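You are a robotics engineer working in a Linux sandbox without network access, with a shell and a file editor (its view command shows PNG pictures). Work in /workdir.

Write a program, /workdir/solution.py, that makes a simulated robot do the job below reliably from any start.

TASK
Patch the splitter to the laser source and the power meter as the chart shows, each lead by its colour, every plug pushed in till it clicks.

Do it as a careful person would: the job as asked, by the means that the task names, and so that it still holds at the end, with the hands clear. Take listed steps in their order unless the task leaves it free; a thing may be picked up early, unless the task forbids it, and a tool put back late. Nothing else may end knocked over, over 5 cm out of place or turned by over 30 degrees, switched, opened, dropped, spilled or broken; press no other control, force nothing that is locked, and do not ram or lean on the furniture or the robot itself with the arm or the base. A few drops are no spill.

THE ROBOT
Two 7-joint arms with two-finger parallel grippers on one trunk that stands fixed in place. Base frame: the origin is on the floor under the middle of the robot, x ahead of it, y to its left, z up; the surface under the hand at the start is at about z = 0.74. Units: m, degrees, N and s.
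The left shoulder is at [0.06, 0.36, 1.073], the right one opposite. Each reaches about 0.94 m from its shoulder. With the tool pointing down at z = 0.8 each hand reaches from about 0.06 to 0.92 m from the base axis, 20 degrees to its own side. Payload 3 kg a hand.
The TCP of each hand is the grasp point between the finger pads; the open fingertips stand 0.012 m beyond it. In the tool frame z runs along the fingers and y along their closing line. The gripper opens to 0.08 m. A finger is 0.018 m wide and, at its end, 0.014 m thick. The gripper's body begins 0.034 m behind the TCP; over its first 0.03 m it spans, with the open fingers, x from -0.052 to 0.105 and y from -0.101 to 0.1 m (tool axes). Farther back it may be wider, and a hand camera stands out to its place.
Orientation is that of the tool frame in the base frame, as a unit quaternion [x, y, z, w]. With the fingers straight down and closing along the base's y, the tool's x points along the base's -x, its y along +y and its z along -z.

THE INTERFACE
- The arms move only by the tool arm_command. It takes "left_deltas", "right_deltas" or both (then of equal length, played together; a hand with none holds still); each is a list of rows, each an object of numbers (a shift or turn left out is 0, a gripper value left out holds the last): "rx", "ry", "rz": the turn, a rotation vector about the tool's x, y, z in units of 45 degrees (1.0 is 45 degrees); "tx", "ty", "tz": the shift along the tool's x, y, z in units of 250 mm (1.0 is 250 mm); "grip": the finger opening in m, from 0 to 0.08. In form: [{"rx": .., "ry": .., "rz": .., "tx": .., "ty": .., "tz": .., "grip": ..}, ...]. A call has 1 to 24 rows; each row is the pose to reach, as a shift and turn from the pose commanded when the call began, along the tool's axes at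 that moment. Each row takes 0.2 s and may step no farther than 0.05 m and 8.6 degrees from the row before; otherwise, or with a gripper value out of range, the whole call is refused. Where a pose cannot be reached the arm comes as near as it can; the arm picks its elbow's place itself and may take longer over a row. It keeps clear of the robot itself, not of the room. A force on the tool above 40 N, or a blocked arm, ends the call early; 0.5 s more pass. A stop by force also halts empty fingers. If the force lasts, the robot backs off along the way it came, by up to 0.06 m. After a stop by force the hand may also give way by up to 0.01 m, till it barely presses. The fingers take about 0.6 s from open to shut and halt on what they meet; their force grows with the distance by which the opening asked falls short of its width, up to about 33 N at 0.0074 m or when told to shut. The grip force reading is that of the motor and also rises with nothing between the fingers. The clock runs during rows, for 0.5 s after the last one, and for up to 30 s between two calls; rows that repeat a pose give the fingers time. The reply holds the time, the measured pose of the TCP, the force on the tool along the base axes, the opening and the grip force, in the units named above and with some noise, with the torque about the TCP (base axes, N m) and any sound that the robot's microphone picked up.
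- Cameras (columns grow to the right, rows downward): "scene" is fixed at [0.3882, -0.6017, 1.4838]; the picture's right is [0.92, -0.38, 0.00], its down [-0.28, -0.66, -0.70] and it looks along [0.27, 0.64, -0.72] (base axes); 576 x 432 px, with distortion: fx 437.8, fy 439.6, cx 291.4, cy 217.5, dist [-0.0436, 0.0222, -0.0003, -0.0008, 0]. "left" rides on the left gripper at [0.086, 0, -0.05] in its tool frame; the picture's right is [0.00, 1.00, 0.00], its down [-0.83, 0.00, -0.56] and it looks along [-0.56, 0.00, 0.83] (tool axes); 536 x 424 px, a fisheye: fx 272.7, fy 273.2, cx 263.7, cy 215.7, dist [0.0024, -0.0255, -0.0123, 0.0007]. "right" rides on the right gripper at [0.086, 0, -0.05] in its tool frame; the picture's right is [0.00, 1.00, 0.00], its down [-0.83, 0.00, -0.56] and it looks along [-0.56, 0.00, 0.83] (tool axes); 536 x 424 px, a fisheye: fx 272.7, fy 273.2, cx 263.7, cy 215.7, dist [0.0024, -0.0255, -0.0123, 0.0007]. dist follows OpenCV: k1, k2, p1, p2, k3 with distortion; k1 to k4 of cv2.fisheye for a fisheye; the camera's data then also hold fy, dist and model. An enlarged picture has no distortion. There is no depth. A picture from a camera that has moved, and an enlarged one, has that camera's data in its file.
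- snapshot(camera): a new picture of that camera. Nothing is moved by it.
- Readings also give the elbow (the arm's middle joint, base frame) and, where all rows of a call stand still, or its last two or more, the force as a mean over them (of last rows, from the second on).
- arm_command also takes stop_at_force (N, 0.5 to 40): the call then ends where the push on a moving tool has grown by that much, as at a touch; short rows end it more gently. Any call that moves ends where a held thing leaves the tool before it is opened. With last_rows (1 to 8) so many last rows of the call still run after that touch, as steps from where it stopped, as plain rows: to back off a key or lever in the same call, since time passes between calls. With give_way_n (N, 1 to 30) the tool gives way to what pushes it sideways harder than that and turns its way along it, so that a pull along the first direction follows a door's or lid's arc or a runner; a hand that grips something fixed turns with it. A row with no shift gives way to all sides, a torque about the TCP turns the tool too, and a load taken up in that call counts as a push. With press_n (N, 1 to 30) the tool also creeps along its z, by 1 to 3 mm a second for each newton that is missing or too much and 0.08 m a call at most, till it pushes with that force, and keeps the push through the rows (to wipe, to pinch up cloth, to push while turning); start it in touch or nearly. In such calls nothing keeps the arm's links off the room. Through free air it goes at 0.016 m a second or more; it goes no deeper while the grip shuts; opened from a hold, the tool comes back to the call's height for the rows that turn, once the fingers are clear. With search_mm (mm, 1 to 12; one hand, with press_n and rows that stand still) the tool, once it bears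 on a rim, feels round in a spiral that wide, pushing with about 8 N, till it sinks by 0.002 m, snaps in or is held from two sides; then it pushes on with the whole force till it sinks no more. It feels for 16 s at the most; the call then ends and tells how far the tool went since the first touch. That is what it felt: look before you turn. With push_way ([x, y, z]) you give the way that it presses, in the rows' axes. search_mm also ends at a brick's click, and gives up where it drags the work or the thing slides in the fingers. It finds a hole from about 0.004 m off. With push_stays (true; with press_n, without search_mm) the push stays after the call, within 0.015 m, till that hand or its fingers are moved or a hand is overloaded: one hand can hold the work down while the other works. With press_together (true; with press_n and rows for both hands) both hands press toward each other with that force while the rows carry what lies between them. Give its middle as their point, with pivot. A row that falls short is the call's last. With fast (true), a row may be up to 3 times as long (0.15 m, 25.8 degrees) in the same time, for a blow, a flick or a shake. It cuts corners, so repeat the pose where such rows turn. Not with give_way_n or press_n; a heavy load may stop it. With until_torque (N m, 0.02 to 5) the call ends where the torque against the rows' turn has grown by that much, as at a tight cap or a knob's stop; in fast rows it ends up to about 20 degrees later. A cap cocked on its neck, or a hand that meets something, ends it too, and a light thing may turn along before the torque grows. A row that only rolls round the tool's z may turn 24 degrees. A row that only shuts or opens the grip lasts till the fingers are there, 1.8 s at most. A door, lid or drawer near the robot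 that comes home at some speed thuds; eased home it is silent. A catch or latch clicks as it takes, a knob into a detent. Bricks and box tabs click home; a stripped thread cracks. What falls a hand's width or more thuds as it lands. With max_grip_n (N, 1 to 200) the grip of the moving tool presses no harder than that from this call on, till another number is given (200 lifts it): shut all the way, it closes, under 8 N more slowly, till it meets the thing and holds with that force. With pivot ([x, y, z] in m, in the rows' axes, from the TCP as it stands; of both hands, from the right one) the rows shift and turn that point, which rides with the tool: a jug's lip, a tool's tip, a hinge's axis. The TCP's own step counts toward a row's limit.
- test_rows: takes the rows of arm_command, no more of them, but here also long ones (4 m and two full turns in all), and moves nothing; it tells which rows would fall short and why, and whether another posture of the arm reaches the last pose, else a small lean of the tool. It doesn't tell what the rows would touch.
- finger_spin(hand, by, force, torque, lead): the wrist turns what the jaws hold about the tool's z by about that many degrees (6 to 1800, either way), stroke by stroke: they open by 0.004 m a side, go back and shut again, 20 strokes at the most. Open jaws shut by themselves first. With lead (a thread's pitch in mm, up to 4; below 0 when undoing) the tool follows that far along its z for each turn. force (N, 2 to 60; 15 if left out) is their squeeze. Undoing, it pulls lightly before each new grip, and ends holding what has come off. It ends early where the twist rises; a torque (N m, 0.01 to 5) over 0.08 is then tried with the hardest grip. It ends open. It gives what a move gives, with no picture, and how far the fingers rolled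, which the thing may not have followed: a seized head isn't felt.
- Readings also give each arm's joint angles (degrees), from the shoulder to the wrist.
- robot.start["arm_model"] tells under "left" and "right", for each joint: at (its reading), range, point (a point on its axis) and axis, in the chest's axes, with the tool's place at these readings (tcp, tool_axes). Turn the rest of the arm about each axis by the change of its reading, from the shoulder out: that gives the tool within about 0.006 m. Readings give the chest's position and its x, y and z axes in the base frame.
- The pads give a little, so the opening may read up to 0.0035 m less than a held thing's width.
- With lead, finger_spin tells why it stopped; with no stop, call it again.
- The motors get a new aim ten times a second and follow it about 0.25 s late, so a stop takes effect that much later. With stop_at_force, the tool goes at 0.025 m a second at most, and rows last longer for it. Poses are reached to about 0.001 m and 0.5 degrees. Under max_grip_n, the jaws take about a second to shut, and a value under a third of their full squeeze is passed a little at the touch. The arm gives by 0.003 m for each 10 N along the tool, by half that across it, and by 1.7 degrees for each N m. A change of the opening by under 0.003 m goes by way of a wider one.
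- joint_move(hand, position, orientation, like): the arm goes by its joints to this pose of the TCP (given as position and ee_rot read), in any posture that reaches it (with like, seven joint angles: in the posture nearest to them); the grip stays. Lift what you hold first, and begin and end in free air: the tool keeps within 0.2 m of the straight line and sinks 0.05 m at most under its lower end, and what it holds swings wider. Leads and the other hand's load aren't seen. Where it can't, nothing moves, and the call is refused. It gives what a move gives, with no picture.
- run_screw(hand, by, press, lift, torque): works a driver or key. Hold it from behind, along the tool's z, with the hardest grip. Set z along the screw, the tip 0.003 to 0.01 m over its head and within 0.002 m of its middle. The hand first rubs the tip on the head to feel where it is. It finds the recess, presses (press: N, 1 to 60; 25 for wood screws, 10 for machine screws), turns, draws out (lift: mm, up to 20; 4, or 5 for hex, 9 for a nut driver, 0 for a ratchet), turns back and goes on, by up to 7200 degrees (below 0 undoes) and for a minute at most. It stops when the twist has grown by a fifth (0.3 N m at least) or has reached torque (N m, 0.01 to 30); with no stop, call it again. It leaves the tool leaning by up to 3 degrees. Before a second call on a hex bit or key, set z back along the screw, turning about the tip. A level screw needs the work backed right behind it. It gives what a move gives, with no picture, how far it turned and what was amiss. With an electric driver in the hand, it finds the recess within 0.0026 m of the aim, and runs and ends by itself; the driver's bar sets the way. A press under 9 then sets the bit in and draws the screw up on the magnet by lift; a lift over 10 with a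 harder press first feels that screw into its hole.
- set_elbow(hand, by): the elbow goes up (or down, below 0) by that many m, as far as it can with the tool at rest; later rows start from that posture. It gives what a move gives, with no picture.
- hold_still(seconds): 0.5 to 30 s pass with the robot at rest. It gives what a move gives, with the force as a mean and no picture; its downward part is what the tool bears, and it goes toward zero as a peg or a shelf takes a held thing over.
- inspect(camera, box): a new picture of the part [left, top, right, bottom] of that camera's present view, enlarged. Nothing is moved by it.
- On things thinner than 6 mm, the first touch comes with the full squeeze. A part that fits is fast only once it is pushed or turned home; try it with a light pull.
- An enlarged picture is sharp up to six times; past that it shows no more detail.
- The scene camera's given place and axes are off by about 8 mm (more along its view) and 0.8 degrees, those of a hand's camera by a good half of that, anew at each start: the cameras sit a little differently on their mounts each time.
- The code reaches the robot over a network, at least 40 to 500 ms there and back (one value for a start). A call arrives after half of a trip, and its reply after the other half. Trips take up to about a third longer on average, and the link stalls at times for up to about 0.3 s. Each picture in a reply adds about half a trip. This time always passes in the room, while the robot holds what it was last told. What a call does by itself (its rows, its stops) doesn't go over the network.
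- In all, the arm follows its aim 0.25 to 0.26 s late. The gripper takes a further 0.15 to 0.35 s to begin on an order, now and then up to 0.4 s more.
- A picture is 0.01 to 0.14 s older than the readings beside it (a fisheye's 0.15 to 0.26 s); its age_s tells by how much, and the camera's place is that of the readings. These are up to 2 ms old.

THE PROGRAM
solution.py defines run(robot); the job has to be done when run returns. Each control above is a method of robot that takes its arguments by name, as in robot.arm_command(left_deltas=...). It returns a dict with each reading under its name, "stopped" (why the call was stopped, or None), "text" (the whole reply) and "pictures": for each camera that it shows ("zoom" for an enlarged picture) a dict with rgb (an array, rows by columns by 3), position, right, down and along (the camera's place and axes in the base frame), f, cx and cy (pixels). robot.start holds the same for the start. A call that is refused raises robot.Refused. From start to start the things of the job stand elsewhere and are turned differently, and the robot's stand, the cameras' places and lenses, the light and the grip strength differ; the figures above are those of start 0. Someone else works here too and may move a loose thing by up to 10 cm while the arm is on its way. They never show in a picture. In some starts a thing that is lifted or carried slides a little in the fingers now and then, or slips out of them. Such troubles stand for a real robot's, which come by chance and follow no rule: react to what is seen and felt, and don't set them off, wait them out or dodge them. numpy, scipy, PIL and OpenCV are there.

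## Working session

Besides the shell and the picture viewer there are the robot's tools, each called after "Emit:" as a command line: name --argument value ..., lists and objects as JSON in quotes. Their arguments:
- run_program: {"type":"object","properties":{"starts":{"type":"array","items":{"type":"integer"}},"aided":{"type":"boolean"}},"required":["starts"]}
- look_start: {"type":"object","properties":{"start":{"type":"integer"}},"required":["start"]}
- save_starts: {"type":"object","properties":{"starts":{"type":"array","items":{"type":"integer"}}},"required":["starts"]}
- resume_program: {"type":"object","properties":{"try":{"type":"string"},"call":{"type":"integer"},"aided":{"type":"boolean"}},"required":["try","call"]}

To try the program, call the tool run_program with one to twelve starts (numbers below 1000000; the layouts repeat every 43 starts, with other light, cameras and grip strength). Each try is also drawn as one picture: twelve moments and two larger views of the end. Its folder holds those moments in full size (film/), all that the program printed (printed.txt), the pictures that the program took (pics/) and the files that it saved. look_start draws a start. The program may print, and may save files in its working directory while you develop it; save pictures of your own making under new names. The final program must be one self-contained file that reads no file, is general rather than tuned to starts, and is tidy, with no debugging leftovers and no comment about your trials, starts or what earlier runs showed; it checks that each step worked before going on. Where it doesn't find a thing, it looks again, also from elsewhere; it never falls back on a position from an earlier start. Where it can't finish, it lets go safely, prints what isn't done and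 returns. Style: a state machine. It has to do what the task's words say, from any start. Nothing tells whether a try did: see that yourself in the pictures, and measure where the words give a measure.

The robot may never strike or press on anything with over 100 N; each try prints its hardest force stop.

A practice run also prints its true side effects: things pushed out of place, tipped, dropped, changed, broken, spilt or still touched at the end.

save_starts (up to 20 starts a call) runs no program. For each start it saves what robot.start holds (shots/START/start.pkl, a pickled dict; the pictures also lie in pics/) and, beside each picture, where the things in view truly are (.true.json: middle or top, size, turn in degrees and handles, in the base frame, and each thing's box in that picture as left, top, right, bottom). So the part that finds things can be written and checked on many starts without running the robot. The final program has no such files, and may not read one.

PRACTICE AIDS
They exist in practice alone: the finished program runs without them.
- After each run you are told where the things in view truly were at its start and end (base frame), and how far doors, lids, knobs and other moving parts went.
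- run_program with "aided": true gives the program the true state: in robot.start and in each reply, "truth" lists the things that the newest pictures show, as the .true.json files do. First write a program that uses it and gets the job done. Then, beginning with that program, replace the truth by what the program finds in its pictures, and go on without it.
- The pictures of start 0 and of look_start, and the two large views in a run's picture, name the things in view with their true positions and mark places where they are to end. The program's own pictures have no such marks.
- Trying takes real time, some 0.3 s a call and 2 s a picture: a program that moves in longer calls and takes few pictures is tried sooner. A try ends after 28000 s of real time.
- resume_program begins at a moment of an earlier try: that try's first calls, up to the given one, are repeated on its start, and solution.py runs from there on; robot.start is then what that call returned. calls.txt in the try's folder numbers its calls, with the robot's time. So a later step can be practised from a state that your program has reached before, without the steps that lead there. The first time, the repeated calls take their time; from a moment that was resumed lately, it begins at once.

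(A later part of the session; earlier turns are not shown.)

```bash
cd /workdir && cat src/h_job.py
```

```text
# --------------------------------------------------------------------------- the job

class State(Enum):
    FIND_BOXES = auto()
    CALIBRATE = auto()
    READ_CHART = auto()
    SURVEY = auto()
    CHOOSE = auto()
    PICK = auto()
    LAY_DOWN = auto()
    CARRY = auto()
    ALIGN = auto()
    PUSH = auto()
    RELEASE = auto()
    CHECK = auto()
    RECOVER = auto()
    PARK = auto()
    DONE = auto()


@dataclass
class Task:
    """One plug on its way to one socket. If another hand must insert it, it is handed on via the bench."""
    plug: Plug
    box: Box
    label: str
    grip: Grip
    hand: str
    inserter: str
    misses: int = 0


class Job:
    """The state machine: each state is a method that gives the next state, or raises Trouble."""

    def __init__(self, robot):
        self.rig = Rig(robot)
        self.boxes = make_boxes()
        self.labels, self.chart = {}, {}
        self.views, self.plugs = [], []
        self.task = None
        self.held = None  # the plug between the fingers, and the tool's pose when it was there
        self.tries, self.tried_grips = Counter(), []
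        self.vanished = []  # sightings that a closer look did not bear out
        self.stalls = 0
        self.unconfirmed = []

    def run(self):
        state = State.FIND_BOXES
        while state is not State.DONE:
            try:
                state = getattr(self, state.name.lower())()
            except (Trouble, self.rig.robot.Refused) as trouble:
                print(f"{state.name}: {trouble}")
                self.stalls += 1
                state = State.DONE if state is State.PARK else State.RECOVER
        self.report()

    # ----------------------------------------------------------------------- helpers

    def bench(self, hand):
        return self.rig.arms[hand].camera.socket_z - SOCKET_HEIGHT

    def box_of(self, label):
        return next(box for box in self.boxes.values() if label in box.offsets)

    def open_labels(self):
        return [label for box in self.boxes.values() for label in box.empty()]

    def rest_pose(self, hand):
        return np.array([0.55, 0.42 * SIDE[hand], 0.99]), tool_axes(0, 0)

    def raise_hands(self):
        """Bring the fingertips over the tops of the boxes."""
        low = {hand: [(arm.position - arm.axes[:, 2] * (0.88 - arm.position[2]), arm.axes)]
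               for hand, arm in self.rig.arms.items() if arm.position[2] < 0.865}
        if low:
            self.rig.move(low, step=0.02)

    def locate_boxes(self, views):
        """Bring the boxes' poses up to date, each from the nearest view that shows it."""
        sockets = {id(view): find_sockets(view, view.camera.socket_z) for view in views}
        for box in self.boxes.values():
            for view in sorted(views, key=lambda view: np.linalg.norm(view.project(box.middle) - view.size / 2)):
                if box.locate(view, sockets[id(view)]):
                    break

    def measure_box(self, hand, box):
        """Refine a box's pose from close by; give the view, or None if no empty socket showed in it."""
        self.rig.move({hand: [self.rig.view_pose(hand, box.middle, 0.23, 32, 0, tool_axes(0, TILT))]})
        view = self.rig.look(hand, box.front(0.05))
        fits = box.measure(view, view.camera.socket_z, (35 if len(box.offsets) == 1 else 18) * MM)
        box.adjust(fits)
        return view if fits else None

    def held_plug(self):
        plug, pose = self.held
        return plug.carried(pose, self.rig.arms[self.task.hand].pose())

    def measure_held(self):
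        """Look at the plug between the fingers; it may have slid in them."""
        arm, guess = self.rig.arms[self.task.hand], self.held_plug()
        if arm.gap < 4 * MM:
            raise Trouble("the plug has left the fingers")
        span = guess.centre + lattice([-0.033, 0.032], [-0.012, 0.012], [-0.009, 0.009]) @ guess.axes().T
        plug = fit_held_plug(self.rig.look(arm.name, span), guess)
        if plug is None:
            raise Trouble(f"no {guess.colour} plug is seen between the fingers")
        self.held = plug, arm.pose()
        return plug

    def check_hold(self):
        """The plug must lie level enough, and deep enough in the fingers, to be pushed home."""
        plug, (position, axes) = self.measure_held(), self.rig.arms[self.task.hand].pose()
        tilt = np.degrees(np.arcsin(axes[:, 2] @ plug.axes()[:, 0]))
        if not 14 < tilt < 29 or (position - plug.centre) @ plug.axes()[:, 2] > 13.5 * MM:
            raise Trouble(f"the {plug.colour} plug lies badly in the fingers")

    def pose_at_socket(self, back, left=0.0, up=0.0):
        """The tool's pose for the plug's tip to stand so far from the socket's mouth, pointing at it."""
        box, pose = self.task.box, self.rig.arms[self.task.hand].pose()
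        tip = box.socket(self.task.label) + frame(box.yaw) @ [-back, left, up]
        return self.held_plug().tool_pose_for(pose, tip, box.yaw, 0.0)

    # ----------------------------------------------------------------------- getting ready

    def find_boxes(self):
        """Sweep along the back of the bench till all three fronts are found."""
        self.boxes, self.labels = make_boxes(), {}
        back = 0.04 * (self.stalls % 3)
        self.rig.move({hand: [(np.array([0.56 - back, y, 0.98 + back]), tool_axes(0, TILT))]
                       for hand, y in zip(HANDS, (0.14, -0.22))})
        z = BENCH_Z + SOCKET_HEIGHT
        for hand, y in (("left", 0.02), ("right", -0.24), ("left", 0.24), ("right", -0.08), ("right", -0.4)):
            missing = [box for box in self.boxes.values() if box.middle is None]
            if missing:
                view = self.rig.look(hand, lattice([0.72, 0.84], [y - 0.2, y + 0.2], [z]))
                sockets = find_sockets(view, z)
                for box in missing:
                    box.locate(view, sockets)
        if any(box.middle is None for box in self.boxes.values()):
            raise Trouble("not all three instruments are seen")
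        return State.CALIBRATE

    def calibrate(self):
        """Each hand looks at a row of sockets from six poses, which shows how its camera is mounted."""
        own = {"left": self.boxes["splitter"], "right": self.boxes["meter"]}
        views = {hand: [] for hand in HANDS}
        for distance, elevation, bearing, *lean in (
                (0.21, 45, 0, 0, 0, 0), (0.21, 38, -20, -40, 10, 0), (0.22, 38, 0, 0, 10, 22),
                (0.21, 38, 20, 40, 10, 0), (0.25, 26, 0, 0, 30, -22), (0.22, 28, 0, 0, 20, 0)):
            self.rig.move({hand: [self.rig.view_pose(hand, box.middle + [0, 0.03 * SIDE[hand], 0], distance,
                                                     elevation, bearing, tool_axes(*lean))]
                           for hand, box in own.items()})
            for hand, box in own.items():
                views[hand].append(self.rig.look(hand, box.front(0.04)))
        for hand, box in own.items():
            if fit_mount(self.rig.arms[hand].camera, views[hand], box) > 0.35 * MM:
                raise Trouble(f"the {hand} camera's views of the {box.name} don't agree")
            self.labels.update({label: socket_label(views[hand][-1], box, label) for label in box.offsets})
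        return State.READ_CHART

    def read_chart(self):
        """The left hand takes a close look at the source while the right one reads the chart."""
        source, y = self.boxes["source"], self.boxes["splitter"].middle[1] - 0.04
        back = 0.04 * (self.stalls % 3)
        self.rig.move({"left": [(np.array([0.68, source.middle[1], 0.9]), tool_axes(0, TILT))],
                       "right": [(np.array([0.58 - back, y - 0.08, 0.98]), tool_axes(0, 55))]})
        view = self.measure_box("left", source)
        if view is None:
            raise Trouble("the source's socket is not seen")
        self.labels.update({label: socket_label(view, source, label) for label in source.offsets})
        view = self.rig.look("right", lattice([WALL_X], [y - 0.27 - back, y + 0.27 + back], [0.85, 1.15]))
        self.chart = all(self.labels.values()) and read_chart(view, self.labels)
        if not self.chart:
            raise Trouble("the chart can't be read")
        self.stalls = 0
        return State.SURVEY

    # ----------------------------------------------------------------------- one plug

    def survey(self):
        """Look the bench over from above; after a stall, from farther back or farther out."""
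        if not self.open_labels():
            return State.CHECK
        back, out = ((0.0, 0.0), (0.1, 0.0), (0.0, 0.12), (-0.08, -0.04))[self.stalls % 4]
        self.raise_hands()
        middles = {hand: SIDE[hand] * (0.22 + out) - 0.04 for hand in HANDS}
        self.rig.move({hand: [(np.array([0.586 - back, y, 0.99]), tool_axes(0, 0))] for hand, y in middles.items()},
                      grip=dict.fromkeys(HANDS, 0.018))
        for hand in HANDS:
            self.rig.untwist(hand)
        self.views = [
            self.rig.look(hand, lattice([0.47 - back, 0.83], y + way * np.array([-0.04, 0.27]), [BENCH_Z]))
            for hand, y in middles.items() for way in (-1, 1)]
        self.locate_boxes(self.views)
        plugs = [plug for view in self.views
                 for plug in find_plugs(view, view.camera.socket_z - SOCKET_HEIGHT + 6 * MM)
                 if not self.is_plugged_in(plug)]
        self.plugs = distinct(plugs)
        return State.CHOOSE

    def is_plugged_in(self, plug):
        """Whether this sighting is of a plug in a socket, or of a blue part of a box."""
        raised = plug.view.at_height(plug.view.project(plug.at(NOSE_END)), plug.view.camera.socket_z + PLUG_TOP)
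        for box in self.boxes.values():
            for label in box.offsets:
                ahead, left, _ = (raised - box.socket(label)) @ frame(box.yaw)
                length = 0.045 if box.plugged.get(label) == plug.colour else 0.015
                if abs(left) < 0.015 and -length < ahead < 0.015:
                    return True
        return any(box.encloses(plug.centre[None], 0) for box in self.boxes.values())

    def order_cost(self, plug, label):
        """Take what is surely seen, finish a lead once begun, go from the middle out, and cross no ends."""
        ends = [end for end, colour in self.chart.items() if colour == plug.colour and end != label]
        y, goal = plug.centre[1], self.box_of(label).socket(label)[1]
        cost = 4 * abs(y + 0.1) + 0.8 * self.tries[label] + 7 * ramp(plug.score, 0.7, 0.5)
        cost += 5 * sum(np.linalg.norm(plug.centre - old.centre) < 0.015 for old in self.vanished)
        if ends[0] not in self.open_labels():
            return cost - 2.5
        for other in self.plugs:
            if other.colour == plug.colour and other is not plug and other.score > 0.6:
                way = np.sign(y - other.centre[1])
                cost += 4 * (way * (goal - self.box_of(ends[0]).socket(ends[0])[1]) < 0)
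                cost += 2 * (way * (goal - other.centre[1]) < 0.04) + 2 * abs(goal - y)
        return cost

    def choose(self):
        """Take the cheapest pair of plug and socket, and a hand that reaches them."""
        labels = [label for label in self.open_labels() if self.tries[label] < TRIES_PER_SOCKET]
        if not labels:
            return State.CHECK
        options = []
        for plug in self.plugs:
            for label in labels:
                grips = self.grips_for(plug, label, BENCH_Z) if self.chart[label] == plug.colour else []
                if grips:
                    options.append((grips[0].cost + self.order_cost(plug, label), plug, label, grips))
        for _, plug, label, grips in sorted(options, key=lambda option: option[0]):
            box = self.box_of(label)
            near_first = sorted(HANDS, key=lambda hand: -SIDE[hand] * (box.socket(label) + plug.centre)[1])
            inserters = [hand for hand in near_first if self.reaches_socket(hand, box, label)]
            for hand in sorted(near_first, key=lambda hand: hand not in inserters) if inserters else ():
                grip = self.reachable_grip(hand, grips)
                if grip:
                    self.task = Task(plug, box, label, grip, hand, hand if hand in inserters else inserters[0])
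                    return State.PICK
        raise Trouble("no plug for the empty sockets is seen where a hand can take it")

    def grips_for(self, plug, label, bench):
        boxes = self.boxes.values()
        return plan_grips(plug, boxes, bench, foremost_hold(self.box_of(label), label, boxes), self.tried_grips)

    def reaches_socket(self, hand, box, label):
        return self.rig.reaches(hand, [pushing_pose(box, label, along) for along in (-0.08, -0.03, 0.01)])

    def reachable_grip(self, hand, grips):
        tested = []
        for grip in grips:
            if len(tested) < 4 and all(abs(grip.yaw - yaw) > 15 for yaw in tested):
                tested.append(grip.yaw)
                if self.rig.reaches(hand, [grip.pose(BENCH_Z, back) for back in (0.12, -0.005)]):
                    return grip
        return None

    def pick(self):
        """Look at the plug from close by, go down round it till the fingertips touch, and shut them."""
        task, rig = self.task, self.rig
        hand, arm, bench = task.hand, rig.arms[task.hand], self.bench(task.hand)
        self.tries[task.label] += 1
        idle = next(other for other in HANDS if other != hand)
        eye = rig.view_pose(hand, task.plug.centre, 0.21, 90 - TILT, task.grip.yaw, tool_axes(task.grip.yaw, -10))
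        rig.move({hand: [eye], idle: [self.rest_pose(idle)]})
        for reach in (0.07, 0.18):
            task.plug = plug = self.sight_plug(reach)
            grips = self.grips_for(plug, task.label, bench)
            if grips and grips[0].cost < 5:
                break
        task.grip = grip = self.reachable_grip(hand, grips)
        if grip is None:
            raise Trouble(f"the {plug.colour} plug can't be taken where it lies")
        self.tried_grips.append(grip)
        self.grasp()
        if grip.along < BOOT_END:
            return State.LAY_DOWN
        rig.go(hand, (arm.measured_position + 3 * MM * UP - heading(self.held[0].yaw)[0] * cover_ahead(plug, grip.along),
                      arm.measured_axes), step=0.01)
        square = 7.4 * MM < arm.gap < 9.4 * MM
        return State.CARRY if grip.fit_to_insert and square and hand == task.inserter else State.LAY_DOWN

    def sight_plug(self, reach):
        """Find the chosen plug again in a view that reaches so far back along its cable."""
        task = self.task
        span = lattice([-reach, 0.05], [-0.75 * reach, 0.75 * reach], [0])
        view = self.rig.look(task.hand, task.plug.centre + span @ task.plug.axes().T)
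        plugs = [plug for plug in find_plugs(view, self.bench(task.hand) + PLUG_HEIGHT)
                 if plug.colour == task.plug.colour and not self.is_plugged_in(plug)
                 and np.linalg.norm(plug.centre - task.plug.centre) < 0.025]
        if not plugs:
            self.vanished.append(task.plug)
            raise Trouble(f"the {task.plug.colour} plug is no longer where it was")
        return max(plugs, key=lambda plug: plug.score)

    def grasp(self):
        task, rig = self.task, self.rig
        hand, plug, grip, arm, bench = task.hand, task.plug, task.grip, rig.arms[task.hand], self.bench(task.hand)
        rig.move({hand: [grip.pose(bench, 0.115)]}, step=0.02, grip={hand: grip.opening})
        rig.go(hand, grip.pose(bench, 0.016), step=0.01, stop_at_force=8)
        rig.touch_down(hand, grip.pose(bench))
        rig.set_fingers(hand, 0.0)
        if arm.gap < (0.5 * MM if grip.along < BOOT_END else 3 * MM):
            raise Trouble(f"the fingers missed the {plug.colour} lead")
        yaw = plug.yaw + wrap(2 * (grip.yaw - plug.yaw)) / 2
        centre = arm.measured_position - heading(yaw)[0] * ((arm.measured_position - plug.centre) @ plug.axes()[:, 0])
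        centre[2] = bench + PLUG_TOP
        self.held = Plug(plug.colour, centre, yaw), arm.pose()

    def lay_down(self):
        """Put the plug where it can be taken well; a lead held by its cable is drawn away from the boxes."""
        task, rig = self.task, self.rig
        hand, arm, bench = task.hand, rig.arms[task.hand], self.bench(task.hand)
        if task.grip.along < BOOT_END:
            away = -heading(task.plug.yaw)[0] - [1.0, 0.0, 0.0]
            away *= 0.08 / max(np.linalg.norm(away), 1.0)
            rig.shift(hand, away + 2 * MM * UP, step=0.01, stop_at_force=6)
        else:
            plug, (position, axes) = self.held_plug(), arm.pose()
            grip_yaw = np.degrees(np.arctan2(-axes[0, 1], axes[1, 1]))
            turn = np.clip(np.clip(wrap(plug.yaw), -15, 15) - wrap(plug.yaw), *(np.array(HAND_YAWS) - grip_yaw))
            anchors = [box.socket(label) for box in self.boxes.values()
                       for label, colour in box.plugged.items() if colour == plug.colour]
            goal_y = plug.centre[1] if hand == task.inserter else 0.02 * SIDE[task.inserter]
            places = free_places(plug, self.views, self.boxes.values(), anchors[0] if anchors else None, goal_y)
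            for place in places[:200:10]:
                grip = replace(task.grip, yaw=grip_yaw + turn, point=place + heading(plug.yaw + turn)[0] * task.grip.along)
                if rig.reaches(hand, [grip.pose(bench)]) and rig.reaches(task.inserter, [grip.pose(bench)]):
                    break
            else:
                raise Trouble("no place to lay the plug is in reach")
            low, low_axes = grip.pose(bench)
            high = bench + 0.1
            rig.go(hand, (np.array([*position[:2], high]), axes), (np.array([*low[:2], high]), low_axes), step=0.02)
            rig.go(hand, (low + 0.018 * UP, low_axes), step=0.01, stop_at_force=8)
            rig.touch_down(hand, (low, low_axes))
        self.let_go()
        return State.SURVEY

    def let_go(self):
        self.rig.set_fingers(self.task.hand, 0.018)
        self.held = None
        self.raise_hands()

    def carry(self):
        """Bring the plug in front of its socket, high enough to see the row of sockets under it."""
        task, rig = self.task, self.rig
        arm = rig.arms[task.hand]
        goal = self.pose_at_socket(0.06, up=0.052)
        rig.go(task.hand, (np.array([*arm.measured_position[:2], goal[0][2]]), arm.measured_axes), step=0.015)
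        self.check_hold()
        goal = self.pose_at_socket(0.06, up=0.052)
        start = arm.measured_position
        line = start + np.linspace(0, 1, 12)[:, None] * (goal[0] - start)
        bow = 0.0
        while any(box.encloses(line - [bow, 0, 0] - 0.015 * UP, 0.035) for box in self.boxes.values()):
            bow += 0.01
        turned = [(start - [bow, 0, 0], arm.measured_axes), (goal[0] - [bow, 0, 0], goal[1])] if bow else []
        rig.go(task.hand, *turned, goal, step=0.02)
        for margin in (0.05, 0.15):
            view = rig.look(task.hand, task.box.front(margin))
            if task.box.locate(view, find_sockets(view, view.camera.socket_z)):
                return State.ALIGN
        raise Trouble(f"the {task.box.name} is not seen where it was")

    def sight_socket(self):
        """Measure the socket from close by, past the plug's cable on one side or the other."""
        task, box = self.task, self.task.box
        for left in (0.02, -0.02, 0.0):
            self.rig.go(task.hand, self.pose_at_socket(0.018, left * SIDE[task.hand], 0.036), step=0.015)
            span = box.socket(task.label) + lattice([0], [-0.035, 0.035], [-0.015, 0.015]) @ frame(box.yaw).T
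            view = self.rig.look(task.hand, span)
            socket = box.measure(view, view.camera.socket_z, 12 * MM).get(task.label)
            if socket:
                if len(box.empty()) == 1 or abs(socket.yaw - box.yaw) > 2:
                    box.yaw = socket.yaw
                box.middle = box.middle + socket.centre - box.socket(task.label)
                return
        raise Trouble(f"socket {task.label} is not seen")

    def align(self):
        """Close in on the socket's mouth, correcting by sight after every step."""
        task, box = self.task, self.task.box
        self.sight_socket()
        self.check_hold()
        aim = np.array([0.0, 0.3 * MM])
        self.rig.go(task.hand, self.pose_at_socket(0.012, *aim), step=0.01, stop_at_force=6)
        for count in range(7):
            miss = (self.measure_held().at(TIP) - box.socket(task.label)) @ frame(box.yaw)
            if miss[0] > -6.5 * MM and np.abs(miss[1:] - aim).max() < (0.5 + 0.1 * count) * MM:
                return State.PUSH
            self.rig.go(task.hand, self.pose_at_socket(max(5 - count, 3) * MM, *aim), step=0.004)
        raise Trouble(f"the plug can't be lined up with socket {task.label}")

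    def depth(self):
        box = self.task.box
        return (self.held_plug().at(TIP) - box.socket(self.task.label)) @ heading(box.yaw)[0]

    def push(self):
        """Feel the nose into the mouth, then push on in short steps till the latch clicks."""
        task, rig = self.task, self.rig
        arm, ahead, clicks = rig.arms[task.hand], heading(task.box.yaw)[0], rig.clicks
        rig.shift(task.hand, ahead * (6 * MM - self.depth()), step=0.001, stop_at_force=5)
        while (rig.clicks == clicks and 2.5 * MM < self.depth() < 0.02 and -arm.force @ ahead < 11
               and arm.gap > 4 * MM):
            rig.shift(task.hand, ahead * 2 * MM)
        if rig.clicks == clicks and arm.gap > 4 * MM:
            rig.feel_in(task.hand, ahead)
        if rig.clicks > clicks:
            return State.RELEASE
        depth = self.depth()
        print(f"PUSH: no click at socket {task.label}, {depth / MM:.0f} mm past its mouth")
        rig.shift(task.hand, -ahead * (depth + 0.018), step=0.004, stop_at_force=15)
        task.misses += 1
        if task.misses > 1:
            raise Trouble(f"the plug doesn't go into socket {task.label}")
        return State.CARRY

    def release(self):
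        """Let go, and see that the plug stays home."""
        task, box = self.task, self.task.box
        self.let_go()
        box.plugged[task.label] = task.plug.colour
        self.stalls = 0
        self.confirm(task.hand, box, [task.label])
        return State.SURVEY

    def confirm(self, hand, box, labels):
        """Look at plugged sockets, again from the sides if need be; give those that are not seen right."""
        for bearing in (0, 20, -20):
            target = np.mean([box.socket(label) for label in labels], axis=0)
            self.rig.move({hand: [self.rig.view_pose(hand, target, 0.22, 42, box.yaw + bearing, tool_axes(box.yaw, 5))]})
            span = [box.socket(label) + lattice([-0.035, 0.01], [-0.035, 0.035], [0]) for label in labels]
            view = self.rig.look(hand, np.vstack(span))
            labels = [label for label in labels if not is_seated(view, box, label, box.plugged[label])]
            if not labels:
                break
        else:
            sockets = find_sockets(view, view.camera.socket_z)
            for label in replace(box, plugged={}).match(sockets, 12 * MM):
                if label in labels:
                    print(f"socket {label} is empty again")
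                    del box.plugged[label]
        return [label for label in labels if label in box.plugged]

    # ----------------------------------------------------------------------- ending

    def check(self):
        """Go over every plugged socket once more."""
        self.raise_hands()
        before, self.unconfirmed = len(self.open_labels()), []
        for box in self.boxes.values():
            hand, idle = HANDS if box.middle[1] > -0.04 else HANDS[::-1]
            if box.plugged:
                self.rig.move({idle: [self.rest_pose(idle)]})
                self.unconfirmed += self.confirm(hand, box, list(box.plugged))
        return State.SURVEY if len(self.open_labels()) > before else State.PARK

    def recover(self):
        """Put down what is held, get clear, and begin again from a look at the bench."""
        if self.held and self.rig.arms[self.task.hand].gap > 3 * MM and self.stalls < 9:
            return State.LAY_DOWN
        if self.task:
            self.let_go()
        if self.stalls >= 9:
            return State.PARK
        return State.SURVEY if self.chart else State.FIND_BOXES

    def park(self):
        self.raise_hands()
        self.rig.move({hand: [self.rest_pose(hand)] for hand in HANDS})
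        return State.DONE

    def report(self):
        if self.open_labels():
            print("Not done: no plug in socket", ", ".join(self.open_labels()))
        if self.unconfirmed:
            print("Clicked, but not seen to be home: socket", ", ".join(self.unconfirmed))
        if not self.open_labels() and not self.unconfirmed:
            print("All five leads are patched; every plug clicked and is seen to be home.")


def run(robot):
    Job(robot).run()
```

```bash
cd /workdir && cat dev.py resume.py ed.py off.py rep.py top.py q1.py q16.py q17.py; ls runs | tail -30
```

```text
# ---- development wrapper (not part of the final file)
import pickle as _pk, time as _tm, traceback as _tb
class _Log:
    def __init__(s,robot):
        s._r=robot; s.Refused=robot.Refused; s.log=[]; s.n=0; s.start=robot.start; s.log.append(('start',{},s.pack(robot.start))); s.truth=robot.start.get('truth'); s.t=0; s.notes=[]
    def pack(s,r):
        r2=dict(r); r2['pictures']={}
        for c,p in r.get('pictures',{}).items():
            q=dict(p); q['rgb']=cv2.imencode('.png',np.ascontiguousarray(p['rgb']))[1].tobytes(); r2['pictures'][c]=q
        return r2
    def __getattr__(s,name):
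        f=getattr(s._r,name)
        def call(**k):
            r=f(**k); s.log.append((name,k,s.pack(r))); s.t=r.get('time_s',s.t)
            if r.get('truth'): s.truth=r['truth']
            return r
        return call
def _note(kind,**k): _L.notes.append(dict(kind=kind,call=len(_L.log)-1,t=_L.t,**k))
def _pl(p): return dict(colour=p.colour,centre=p.centre,yaw=float(p.yaw),pitch=float(p.pitch),score=float(p.score))
def _wrap(name,after):
    f=getattr(Job,name)
    def g(s,*a,**k):
        if name.upper() in State.__members__:
            _note('state',name=name,boxes={n:(b.middle,b.yaw,dict(b.plugged)) for n,b in s.boxes.items()},cams={h:(a.camera.error,a.camera.socket_z) for h,a in s.rig.arms.items()})
            if len(_L.log)>_LIMIT: print('limit'); return State.DONE
        try: r=f(s,*a,**k)
        except Trouble as e: _note('trouble',name=name,text=str(e)); raise
        if after: after(s,r)
        return r
    setattr(Job,name,g)
def _task(s,r):
    t=s.task
    if t: _note('task',plug=_pl(t.plug),label=t.label,hand=t.hand,inserter=t.inserter,grip=t.grip,gap=s.rig.arms[t.hand].gap,next=r.name) if t.grip is None else _note('task',plug=_pl(t.plug),label=t.label,hand=t.hand,inserter=t.inserter,grip=dict(vars(t.grip)),gap=s.rig.arms[t.hand].gap,next=r.name)
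def _held(s,p):
    t=s.task; a=s.rig.arms[t.hand]; F=a.measured_axes@tool_axes(0,TILT).T
    _note('held',plug=_pl(p),rel=(p.centre-a.measured_position)@F,miss=(p.at(TIP)-t.box.socket(t.label))@frame(t.box.yaw),dyaw=p.yaw-t.box.yaw,tilt=np.degrees(np.arccos(-a.measured_axes[2,2])))
_A={'pick':_task,'measure_held':_held,'survey':lambda s,r:_note('plugs',plugs=[_pl(p) for p in s.plugs]),
    'push':lambda s,r:_note('push',next=r.name,label=s.task.label,depth=s.depth(),force=s.rig.arms[s.task.hand].force),'confirm':lambda s,r:_note('confirm',left=r)}
for _n in {x.name.lower() for x in State if x.name!='DONE'}|set(_A): _wrap(_n,_A.get(_n))
_run=run; _LIMIT=900
def run(robot):
    global _L
    _L=_Log(robot); t=_tm.time(); c=_tm.process_time()
    try: _run(_L)
    except BaseException: print(_tb.format_exc()[-700:])
    finally:
        _pk.dump((_L.log,_L.notes),open('log.pkl','wb')); print(f'began {_tm.strftime("%H:%M:%S",_tm.gmtime(t))} real {_tm.time()-t:.0f} cpu {_tm.process_time()-c:.0f} calls {len(_L.log)-1}')


def _resume(robot,run,call):
    import types
    L,N=_pk.load(open(f'/workdir/runs/{run}/log.pkl','rb'))
    st=dict(L[0][2]); st['pictures']={c:{**p,'rgb':cv2.imdecode(np.frombuffer(p['rgb'],np.uint8),1)} for c,p in st['pictures'].items()}
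    robot.start=st; job=Job(robot); rig=job.rig
    r=[x[2] for x in L[:call+1] if 'left_position' in x[2]][-1]; rig.take(r); rig.clicks=0
    for a in rig.arms.values(): a.position,a.axes=a.pose()
    N=[n for n in N if n['call']<=call]; s=[n for n in N if n['kind']=='state'][-1]
    for n,(m,y,p) in s['boxes'].items(): b=job.boxes[n]; b.middle,b.yaw,b.plugged=m,y,dict(p)
    for h,(e,z) in s['cams'].items(): rig.arms[h].camera.error,rig.arms[h].camera.socket_z=e,z
    job.chart={'4':'red','D':'red','2':'orange','B':'orange','OUT':'yellow','IN':'yellow','3':'green','C':'green','1':'blue','A':'blue'}
    P=lambda d:Plug(d['colour'],d['centre'],d['yaw'],d['pitch'])
    if s['name'] in('carry','align','push'):
        t=[n for n in N if n['kind']=='task'][-1]; job.task=Task(P(t['plug']),job.box_of(t['label']),t['label'],Grip(**t['grip']),t['hand'],t['inserter'])
        h=[n for n in N if n['kind']=='held'][-1]; r=[x[2] for x in L[:h['call']+1] if 'left_position' in x[2]][-1]
        job.held=P(h['plug']),(np.array(r[t['hand']+'_position']),Rotation.from_quat(r[t['hand']+'_ee_rot']).as_matrix())
    return job,State[s['name'].upper()]
def sub(f,a,b):
    f='/workdir/src/'+f if not f.startswith('/') else f
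    s=open(f).read(); assert s.count(a)==1,(f,a,s.count(a)); open(f,'w').write(s.replace(a,b))
def between(f,a,b,new):
    f='/workdir/src/'+f
    s=open(f).read(); i=s.index(a); j=s.index(b,i) if b else len(s); open(f,'w').write(s[:i]+new+s[j:])
import glob, pickle, time, types, sys
for _f in sorted(glob.glob('/workdir/src/*.py')): exec(compile(open(_f).read(),_f,'exec'))
from mont import mont
np.set_printoptions(suppress=True,linewidth=200)
def load(run):
    L,N=pickle.load(open(f'/workdir/runs/{run}/log.pkl','rb'))
    return L,N
def pic(p):
    q=dict(p); q['rgb']=cv2.imdecode(np.frombuffer(p['rgb'],np.uint8),1); return q
def cams(L): return {h:Camera(pic(L[0][2]['pictures'][h])) for h in HANDS}
def views(L,C=None):
    C=C or cams(L); out=[]
    for i,(n,k,r) in enumerate(L):
        if n=='inspect':
            v=View(pic(r['pictures']['zoom']),C[k['camera']]); v.hand=k['camera']; v.call=i; v.truth=r.get('truth'); out.append(v)
    return out
def bgr(v): return np.clip(v.rgb if hasattr(v,'rgb') else v,0,255).astype(np.uint8)[...,::-1].copy()
def state_at(run,call):
    L,N=load(run); C=cams(L); s=[n for n in N if n['kind']=='state' and n['call']<=call][-1]; B=make_boxes()
    for n,(m,y,p) in s['boxes'].items(): b=B[n]; b.middle,b.yaw,b.plugged=m,y,dict(p)
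    for h,(e,z) in s['cams'].items(): C[h].error,C[h].socket_z=e,z
    return L,N,C,B
def view(L,C,i):
    n,k,r=L[i]; v=View(pic(r['pictures']['zoom']),C[k['camera']]); v.hand=k['camera']; v.call=i; v.truth=r.get('truth'); return v
def looks(L,a,b): return [i for i in range(a,min(b+1,len(L))) if L[i][0]=='inspect']
"""rep.py run [v]: compact account of a run"""
from off import *
def r1(x,k=1000,n=1): return ','.join(f'{v*k:.{n}f}' for v in np.ravel(x))
def account(run,verbose=False):
    L,N=load(run); line=''
    for n in N:
        k=n['kind']
        if k=='plugs': line+=f"\n[{n['call']}] {len(n['plugs'])}p "
        if k=='task':
            p,g=n['plug'],n['grip']; line+=f"{p['colour']}({r1(p['centre'][:2],n=0)},{p['yaw']:.0f})->{n['label']} {n['hand'][0]}{n['inserter'][0]} s{g['along']*1000:.0f} y{g['yaw']:.0f} t{g['tilt']:.0f} c{g['cost']:.1f} gap{n['gap']*1000:.1f} @{n['call']} {n['next'][:3]} "
        if k=='held':
            last=n
            if verbose: line+=f"\n     @{n['call']} rel {r1(n['rel'])} miss {r1(n['miss'])} dy {n['dyaw']:.1f} p {n['plug']['pitch']:.1f} tilt {n['tilt']:.0f} sc {n['plug']['score']:.2f} "
        if k=='push': line+=f"| aim {r1(last['miss'])} {n['next'][:3]}@{n['call']} d{n['depth']*1000:.0f} F{r1(n['force'],1,0)} "
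        pass
        if k=='trouble': line+=f"!!{n['name']}@{n['call']}: {n['text']} "
        if k=='confirm' and n['left']: line+=f"unconfirmed{n['left']} "
    print(run,line)
if __name__=='__main__':
    for run in sys.argv[1:]:
        if run!='v': account(run,'v' in sys.argv)
"""top.py run [calls...]: top-down mosaics of the surveys"""
from off import *
def topdown(L,C,calls,X=(0.25,0.86),Y=(-0.6,0.45),res=0.002,z=0.743):
    xs=np.arange(X[1],X[0],-res); ys=np.arange(Y[1],Y[0],-res)
    P=lattice(xs,ys,[z]).reshape(len(xs),len(ys),3); out=np.zeros((len(xs),len(ys),3),np.float32); best=np.full(P.shape[:2],9.0)
    for i in calls:
        v=view(L,C,i); d=np.linalg.norm((P-v.position)[...,:2],axis=-1); ok=v.shows(P)&(d<best)&(((P-v.position)@v.axes[:,2])>0)
        im=v.sample(cv2.GaussianBlur(v.rgb,(0,0),1),P); ok&=im.max(-1)>0; out[ok]=im[ok]; best[ok]=d[ok]
    im=bgr(out)
    for x in np.arange(0.3,0.85,0.1): cv2.line(im,(0,int((X[1]-x)/res)),(8,int((X[1]-x)/res)),(255,255,255))
    for y in np.arange(-0.6,0.5,0.1): cv2.line(im,(int((Y[1]-y)/res),im.shape[0]-(16 if abs(y)<1e-6 else 8)),(int((Y[1]-y)/res),im.shape[0]),(255,255,255))
    return im
def surveys(run):
    L,N=load(run); out=[]
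    st=[n for n in N if n['kind']=='state']
    for a,b in zip(st,st[1:]):
        if a['name']=='survey':
            c=looks(L,a['call']+1,b['call'])
            if c: out.append(c)
    return out
if __name__=='__main__':
    ims=[];labs=[];jobs=[]
    for a in sys.argv[1:]:
        if '_' in a: jobs.append([a])
        else: jobs[-1].append(int(a))
    for run,*want in jobs:
        S=surveys(run); L,N,C,B=state_at(run,S[0][0])
        if want: S=[next(c for c in S if c[-1]>=w) for w in want]
        for c in S[:12]: ims.append(topdown(L,C,c)); labs.append(f'{run[9:]}@{c[-1]}')
    mont(ims,'tmp/top.png',3,1.0,labs)
from off import *
def calls(run,a,b,text=False):
    L,N=load(run)
    for i in range(a,b):
        n,k,r=L[i]
        if n in('hold_still',): continue
        s=f'{i} {n[:8]} '
        for h in HANDS:
            if h+'_deltas' in k or k.get('hand')==h:
                if h+'_position' in r: s+=f"{h[0]} n{len(k.get(h+'_deltas',[]))} {np.round(np.array(r[h+'_position'])*1000,1)} F{r[h+'_contact_force']} g{r[h+'_finger_gap']*1000:.1f} "
        s+=str({a:b for a,b in k.items() if 'deltas' not in a} or '')+' '+str(r.get('stopped') or '')+' '+str(r.get('heard') or '')
        print(s)
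        if text and n=='arm_command': print('    ',r['text'][:300].split('\n')[0])
if __name__=='__main__': calls(sys.argv[1],int(sys.argv[2]),int(sys.argv[3]),len(sys.argv)>4)
from off import *
def truth_plug(v,near,colour):
    c=[t for t in v.truth or [] if t['name']==colour+' plug']
    if not c: return None
    return min(c,key=lambda t:np.linalg.norm(np.array(t['centre'])-near))
def pose(r,h): return np.array(r[h+'_position']),Rotation.from_quat(r[h+'_ee_rot']).as_matrix()
def held_cases(run):
    """(call, view, guess, ok) for each look at a held plug"""
    L,N=load(run); S=[n for n in N if n['kind']=='state']; C=cams(L)
    for h,(e,z) in S[-1]['cams'].items(): C[h].error,C[h].socket_z=e,z
    held=None
    for n in N:
        if n['kind']=='task':
            h=n['hand']; p=n['plug']; g=n['grip']; plug=Plug(p['colour'],p['centre'],p['yaw'])
            i=max(j for j in range(n['call']+1) if L[j][0]=='arm_command' and any(r.get('grip')==0 for r in L[j][1].get(h+'_deltas',[])))
            P=pose(L[i][2],h); yaw=plug.yaw+wrap(2*(g['yaw']-plug.yaw))/2
            c=P[0]-heading(yaw)[0]*((P[0]-plug.centre)@plug.axes()[:,0]); c[2]=C[h].socket_z-SOCKET_HEIGHT+PLUG_TOP
            held=(Plug(plug.colour,c,yaw),P)
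        ok=n['kind']=='held'
        if ok or (n['kind']=='trouble' and n['name']=='measure_held' and 'between' in n['text']):
            i=n['call']; j=max(j for j in range(i) if h+'_position' in L[j][2] and L[j][0]!='inspect'); P=pose(L[j][2],h)
            guess=held[0].carried(held[1],P)
            yield i,(lambda i=i:view(L,C,i)),guess,ok,P
            if ok: p=n['plug']; held=(Plug(p['colour'],p['centre'],p['yaw'],p['pitch']),P)
if __name__=='__main__':
  for run in sys.argv[1:]:
    for i,vf,guess,ok,P in held_cases(run):
        if ok: continue
        v=vf(); t=truth_plug(v,guess.centre,guess.colour)
        d=(np.array(t['centre'])-guess.centre)@guess.axes()*1000 if t else None
        glow=front_glow(v); plug=guess
        for shifts, pitches in ((lattice([0], np.arange(-3, 3.1), np.arange(-6, 6.1, 0.5)), np.arange(-20, 20.1, 2.0)),):
            scores = held_likeness(v, glow, plug, shifts * MM, pitches); shift,pitch=best_pose(scores, shifts * MM, pitches, 0.02)
        print(run[9:],i,guess.colour,'true-guess',None if d is None else np.round(d,1),'tilt',t and t['tilt'],t and t['foot_top_z'],'gp',round(guess.pitch,1),'score',round(scores.max(),2),np.round(shift*1000,1),round(pitch,1))
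from q16 import *
import inspect
_fe=fit_edges; rec={}
def spy(view,edges_of,start,spread,reaches,least):
    v,s=_fe(view,edges_of,start,spread,reaches,least); rec.update(v=v,s=s,e=edges_of); return v,s
import off; off.fit_edges=spy
ims=[];labs=[]
for run in sys.argv[1:]:
    for i,vf,guess,ok,P in held_cases(run):
        if ok: continue
        v=vf(); rec.clear(); r=off.fit_held_plug(v,guess)
        if not rec: continue
        if max(rec['s'])==0: continue
        im=bgr(v); c=v.project(guess.at(0.012))
        for vals,col in ((np.zeros(5),(0,255,255)),(rec['v'],(255,0,255))):
            for e in rec['e'](vals):
                for p in v.project(e[1]): cv2.circle(im,(int(p[0]),int(p[1])),1,col,-1)
        x,y=int(c[0]),int(c[1]); im=cv2.copyMakeBorder(im,200,200,200,200,0)[y+200-190:y+200+80,x+200-70:x+200+70]
        print(run[9:],i,np.round(rec['s'],1),np.round(rec['v']*[1000,1000,1000,1,1],1))
        ims.append(im); labs.append(f'{run[9:]}@{i}')
mont(ims,'tmp/q17.png',7,1.6,labs)
009_start26
009_start29
009_start3
009_start37
009_start39
009_start4
009_start5
009_start8
010_start4
011_start4
012_start4
013_start4
014_start1
014_start4
015_start25
016_start0
016_start18
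016_start25
017_start45
017_start49
017_start50
017_start52
017_start54
017_start55
017_start56
017_start57
017_start59
017_start60
017_start62
017_start63
```

View /workdir/start0/pics/000_scene.png

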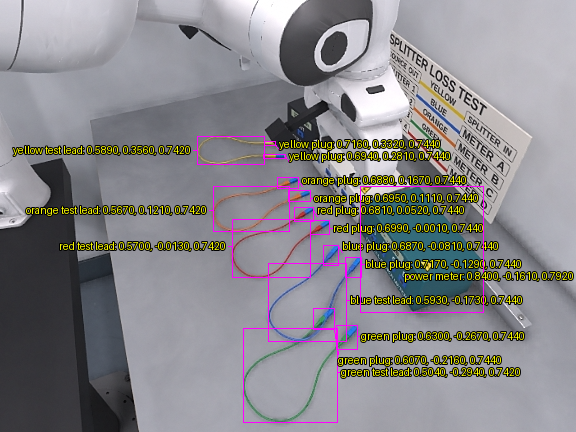

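```bash
cd /workdir && python3 top.py 017_start45 0 017_start49 0 017_start50 0 017_start52 0 017_start54 0 017_start55 0 017_start56 0 017_start59 0 017_start60 0 017_start62 0 017_start63 0 016_start0 0 && python3 rep.py 017_start45 017_start50 017_start55 016_start0 016_start18 016_start25 | cut -c1-220
```

```text
017_start45 
[40] 13p red(677,-163,-11)->D rr s-3 y-11 t20 c0.0 gap8.1 @54 CAR | aim -5.9,-0.1,-0.3 REL@72 d13 F-0,2,0 
[83] 12p red(690,-118,34)->4 rr s-3 y34 t20 c0.1 gap8.1 @97 CAR | aim -6.0,-0.1,0.8 REL@118 d11 F-7,-2,3 
[129] 11p blue(720,-247,-16)->1 rr s-3 y-16 t20 c0.1 gap8.4 @143 CAR | aim -5.5,0.4,0.5 REL@163 d9 F-7,-2,3 
[174] 10p blue(700,-298,-27)->A rr s-3 y-27 t20 c0.1 gap8.1 @187 CAR | aim -4.3,-0.3,0.3 REL@210 d11 F-7,-1,0 
[221] 9p green(731,-429,6)->3 rr s-7 y6 t20 c0.2 gap8.0 @234 CAR | aim -5.2,-0.3,0.3 REL@254 d10 F-7,-1,0 
[265] 8p orange(695,49,-15)->B lr s-3 y-15 t20 c0.1 gap8.4 @282 LAY 
[310] 7p orange(569,-63,-33)->B rr s-3 y-33 t20 c0.1 gap8.5 @323 CAR | aim -5.2,0.0,0.1 REL@344 d12 F-7,-1,-1 
[355] 5p orange(682,37,75)->2 rr s-3 y85 t20 c0.6 gap8.2 @368 CAR | aim -4.1,0.7,0.9 REL@389 d11 F1,-0,-1 
[400] 4p yellow(648,173,-21)->IN ll s-11 y-21 t20 c0.7 gap8.1 @413 CAR !!measure_held@426: no yellow plug is seen between the fingers !!align@426: no yellow plug is seen between the fingers 
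[440] 3p yellow(678,223,45)->OUT ll s-3 y45 t20 c0.2 gap8.5 @453 CAR | aim -4.7,-0.2,0.8 REL@473 d10 F-7,-0,1 
[484] 2p yellow(675,30,-10)->IN ll s-11 y-10 t20 c0.6 gap7.9 @497 CAR | aim -4.7,0.1,0.5 REL@517 d11 F-7,1,4 
[528] 1p green(716,-444,-64)->C rr s18 y96 t20 c4.8 gap8.3 @541 LAY 
[555] 1p green(550,-269,-80)->C rr s-3 y-80 t20 c0.3 gap8.3 @568 CAR | aim -5.1,-0.5,0.0 REL@588 d11 F-7,1,2 
[593] 1p 
017_start50 
[40] 11p blue(661,-260,-36)->A rr s-3 y-36 t20 c0.1 gap8.2 @54 CAR | aim -5.4,-0.2,0.5 REL@75 d12 F-6,3,2 
[86] 10p blue(694,-215,-38)->1 rr s-3 y-38 t20 c0.2 gap8.4 @100 CAR | aim -5.4,0.4,0.5 REL@118 d12 F-1,0,-0 
[129] 10p red(662,-144,-13)->D rr s-3 y-13 t20 c0.1 gap8.3 @143 CAR | aim -4.2,0.1,0.0 REL@167 d12 F-7,0,1 
[178] 8p red(708,-67,35)->4 rr s-3 y35 t20 c0.1 gap8.3 @191 CAR | aim -4.0,0.6,0.8 REL@215 d11 F-7,-1,-2 
[226] 7p green(664,-398,9)->3 rr s-3 y9 t20 c0.0 gap8.3 @239 CAR | aim -5.1,0.2,0.4 REL@260 d12 F-7,-3,1 
[271] 6p green(673,-444,-72)->C rr s-11 y-82 t20 c1.2 gap8.0 @284 CAR | aim -5.2,-0.5,0.6 REL@304 d10 F-8,2,2 
[315] 5p yellow(708,170,2)->IN ll s-3 y2 t20 c0.0 gap8.4 @328 CAR | aim -4.9,-0.0,0.6 REL@348 d10 F-6,0,1 
[359] 3p yellow(708,225,23)->OUT ll s-3 y23 t20 c0.1 gap8.4 @372 CAR | aim -5.1,0.0,-0.1 REL@393 d10 F-6,0,2 
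[404] 2p orange(645,-29,3)->B rr s-15 y-17 t20 c3.7 gap7.7 @417 CAR !!measure_held@427: no orange plug is seen between the fingers !!align@427: no orange plug is seen between the fingers 
[441] 2p orange(633,-27,65)->2 rr s-15 y65 t20 c1.5 gap7.8 @454 CAR | aim -5.6,0.2,0.7 REL@474 d10 F-8,-1,0 
[485] 1p orange(579,-331,-69)->B rr s-3 y-69 t20 c3.0 gap8.2 @499 CAR | aim -4.6,-0.3,-0.1 REL@523 d10 F-7,-0,1 
[528] 1p 
017_start55 
[40] 13p red(678,-176,-8)->D rr s-3 y-8 t20 c0.0 gap8.0 @54 CAR | aim -4.9,-0.6,0.2 REL@75 d11 F-7,1,-1 
[86] 11p red(689,-122,53)->4 rr s-3 y43 t20 c0.5 gap8.1 @100 CAR | aim -5.1,-0.5,0.4 REL@120 d9 F-6,-1,1 
[131] 10p orange(674,31,-9)->B rr s-3 y-9 t20 c0.0 gap8.3 @146 CAR | aim -5.9,-0.0,0.6 REL@164 d12 F-3,-0,0 
[175] 8p orange(677,40,81)->2 rr s-78 y67 t0 c6.5 gap1.0 @188 LAY 
[197] 9p orange(628,-17,75)->2 rr s-3 y75 t20 c0.3 gap8.0 @210 CAR | aim -5.3,0.0,0.2 REL@231 d12 F-7,-1,2 
[242] 8p yellow(681,194,-21)->IN ll s-3 y-21 t20 c0.1 gap7.9 @255 CAR | aim -3.8,0.0,0.4 REL@278 d10 F-6,2,1 
[289] 6p yellow(705,244,29)->OUT ll s-3 y29 t20 c0.1 gap8.3 @302 CAR | aim -4.6,-0.1,-0.2 REL@325 d10 F-7,-1,1 
[336] 5p blue(733,-270,8)->1 rr s-7 y-2 t20 c1.1 gap8.0 @349 CAR | aim -3.9,0.2,0.9 REL@372 d10 F-7,-0,1 
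[383] 3p green(684,-449,-18)->C rr s-3 y-18 t20 c0.1 gap8.1 @396 CAR | aim -3.7,0.3,0.3 REL@417 d12 F-7,1,-0 
[428] 2p green(693,-363,-40)->3 rr s-158 y7 t0 c6.7 gap1.8 @441 LAY 
[450] 2p blue(715,-323,-27)->A rr s-3 y-27 t20 c2.8 gap7.9 @463 CAR | aim -5.5,0.6,0.3 REL@484 d9 F-7,0,2 
[495] 1p green(634,-280,-0)->3 rr s-15 y-0 t20 c1.5 gap7.6 @508 CAR | aim -5.4,0.5,0.2 REL@528 d10 F-7,-1,0 
[533] 1p 
016_start0 
[40] 11p blue(687,-82,31)->1 ll s-3 y31 t20 c0.1 gap8.2 @55 CAR | aim -4.3,0.1,0.1 REL@76 d13 F-1,1,0 
[87] 11p blue(718,-127,-47)->A rr s-7 y-37 t20 c0.6 gap7.7 @101 CAR | aim -5.1,-0.1,0.3 REL@122 d12 F-6,1,2 
[133] 12p red(698,-1,18)->D rr s-3 y18 t20 c0.1 gap7.9 @147 CAR | aim -3.9,0.2,0.8 REL@170 d10 F-7,2,1 
[181] 8p red(682,52,18)->4 ll s-3 y18 t20 c0.1 gap8.5 @195 CAR | aim -5.2,-0.4,0.2 REL@216 d12 F-8,4,2 
[227] 7p green(606,-216,24)->3 rl s-3 y24 t20 c0.1 gap8.0 @245 LAY 
[274] 7p yellow(693,281,-23)->IN ll s-3 y-23 t20 c0.1 gap8.2 @288 CAR | aim -6.0,0.1,0.2 REL@306 d14 F-0,-0,0 
[317] 6p yellow(717,330,6)->OUT ll s-3 y6 t20 c0.0 gap8.2 @331 CAR | aim -4.6,-0.2,0.8 REL@351 d11 F-7,2,0 
[362] 6p orange(696,110,8)->B lr s-3 y8 t20 c8.3 gap8.2 @381 LAY 
[401] 4p orange(666,59,54)->2 ll s-7 y54 t20 c0.4 gap7.9 @415 CAR | aim -5.7,-0.4,0.1 REL@433 d10 F-0,-0,-1 
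[444] 3p orange(588,-215,-59)->B rr s-3 y-59 t20 c0.2 gap8.5 @458 CAR | aim -5.2,0.1,0.6 REL@482 d12 F-7,-1,1 
[493] 2p green(626,208,26)->3 ll s-3 y26 t20 c0.1 gap8.0 @507 CAR | aim -5.9,0.4,0.2 REL@525 d13 F-0,1,1 
[536] 1p green(592,-153,-75)->C rr s-108 y-51 t0 c6.6 gap1.9 @550 LAY 
[559] 1p green(526,-104,-79)->C rr s-3 y-79 t20 c0.3 gap8.3 @573 CAR | aim -4.9,0.0,0.4 REL@594 d11 F-8,0,0 
[599] 1p 
016_start18 
[41] 11p blue(646,-122,-6)->A rr s-3 y-6 t20 c0.0 gap8.0 @55 CAR | aim -3.7,-0.5,0.0 REL@79 d11 F-7,-2,-1 
[90] 10p blue(656,-61,-5)->1 ll s1 y-25 t20 c0.9 gap8.5 @104 CAR | aim -3.9,0.3,0.2 REL@125 d12 F0,0,-2 
[136] 8p green(626,-215,-9)->3 rl s-3 y-9 t20 c0.0 gap8.3 @154 LAY 
[169] 8p green(618,-270,-14)->C rr s-3 y-14 t20 c0.1 gap8.3 @183 CAR | aim -6.0,-0.1,0.0 REL@201 d13 F-0,-1,-0 
[212] 7p green(578,-94,51)->3 ll s-3 y51 t20 c0.2 gap8.0 @226 CAR !!measure_held@229: no green plug is seen between the fingers !!carry@229: no green plug is seen between the fingers 
[244] 9p green(563,-151,52)->3 rr s-3 y52 t20 c0.2 gap8.0 @258 CAR | aim -3.5,-0.5,0.4 REL@282 d12 F-7,-3,2 
[293] 7p yellow(744,252,10)->IN ll s-3 y10 t20 c0.0 gap8.1 @307 CAR | aim -2.7,0.3,1.0 REL@337 d11 F-6,1,1 
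[348] 5p yellow(734,307,10)->OUT ll s-3 y10 t20 c0.0 gap8.1 @362 CAR | aim -4.9,0.2,0.1 REL@386 d11 F-6,-1,3 
[397] 4p orange(642,108,-10)->B lr s-11 y-30 t20 c1.3 gap7.5 @415 LAY 
[434] 4p orange(565,-153,-41)->B rr s-11 y-41 t20 c0.8 gap8.1 @448 CAR | aim -6.0,-0.6,0.8 REL@466 d12 F-1,2,0 
[477] 3p orange(645,149,59)->2 ll s-3 y59 t20 c0.2 gap8.3 @491 CAR | aim -4.5,0.5,-0.0 REL@514 d11 F-7,0,-0 
[525] 2p !!pick@539: the fingers missed the red lead 
[547] 2p red(749,19,17)->D rr s-58 y22 t0 c6.2 gap1.7 @561 LAY 
[570] 2p red(669,8,18)->D rr s-3 y18 t20 c0.1 gap8.2 @584 CAR | aim -3.5,-0.4,0.8 REL@604 d10 F-6,-0,0 
[615] 1p red(733,71,53)->4 ll s-88 y39 t0 c6.5 gap1.6 @629 LAY 
[638] 1p red(668,30,52)->4 ll s-15 y52 t20 c1.4 gap7.8 @652 CAR | aim -5.1,0.2,0.8 REL@676 d10 F-6,2,0 
[681] 1p 
016_start25 
[40] 11p red(719,-98,-14)->4 rr s-3 y-14 t20 c0.1 gap8.1 @54 CAR | aim -5.4,-0.0,-0.0 REL@74 d11 F-7,-2,1 
[85] 12p red(705,-152,-13)->D rr s-3 y-13 t20 c0.1 gap7.9 @99 CAR | aim -3.9,-0.1,0.6 REL@122 d11 F-7,3,1 
[133] 11p orange(681,-14,-8)->B rr s-3 y-8 t20 c0.0 gap7.8 @147 CAR | aim -4.8,0.2,0.6 REL@167 d9 F-7,-0,2 
[178] 7p orange(691,37,59)->2 ll s-3 y59 t20 c0.2 gap8.2 @192 CAR | aim -4.9,-0.4,0.6 REL@213 d10 F1,-1,-1 
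[224] 6p green(705,-361,-34)->C rr s-3 y-34 t20 c0.1 gap7.9 @238 CAR | aim -3.0,0.3,0.3 REL@262 d11 F-7,-0,-0 
[273] 7p !!pick@287: the fingers missed the blue lead 
[295] 6p yellow(710,222,25)->IN ll s-19 y25 t20 c1.9 gap7.7 @309 CAR | aim -5.4,0.4,0.4 CAR@330 d-18 F-1,1,-0 | aim -4.8,-0.2,0.5 REL@352 d14 F-6,2,2 
[363] 5p yellow(687,273,42)->OUT ll s-3 y42 t20 c0.2 gap8.2 @377 CAR | aim -4.0,-0.4,-0.3 REL@400 d10 F-7,2,2 
[411] 5p blue(666,-211,2)->1 rr s-98 y-18 t0 c6.4 gap2.1 @425 LAY 
[434] 4p blue(587,-211,3)->1 rr s-15 y3 t20 c1.2 gap7.5 @448 CAR | aim -6.4,-0.2,0.6 REL@468 d10 F-8,-2,0 
[479] 4p green(736,-315,-37)->3 rr s-158 y38 t0 c6.8 gap2.1 @493 LAY 
[502] 3p blue(672,-262,-24)->A rr s-128 y-57 t0 c6.7 gap2.1 @516 LAY 
[525] 2p green(665,-270,-30)->3 rr s-3 y-30 t20 c0.1 gap7.8 @539 CAR | aim -4.7,-0.1,-0.1 REL@559 d11 F-7,-0,1 
[570] 1p blue(608,-227,-40)->A rr s-58 y-37 t0 c6.3 gap1.0 @584 LAY 
[593] 1p blue(538,-201,-58)->A rr s-3 y-58 t20 c0.2 gap7.8 @607 CAR | aim -2.8,0.0,0.9 REL@634 d12 F-7,-1,1 
[639] 1p 
```

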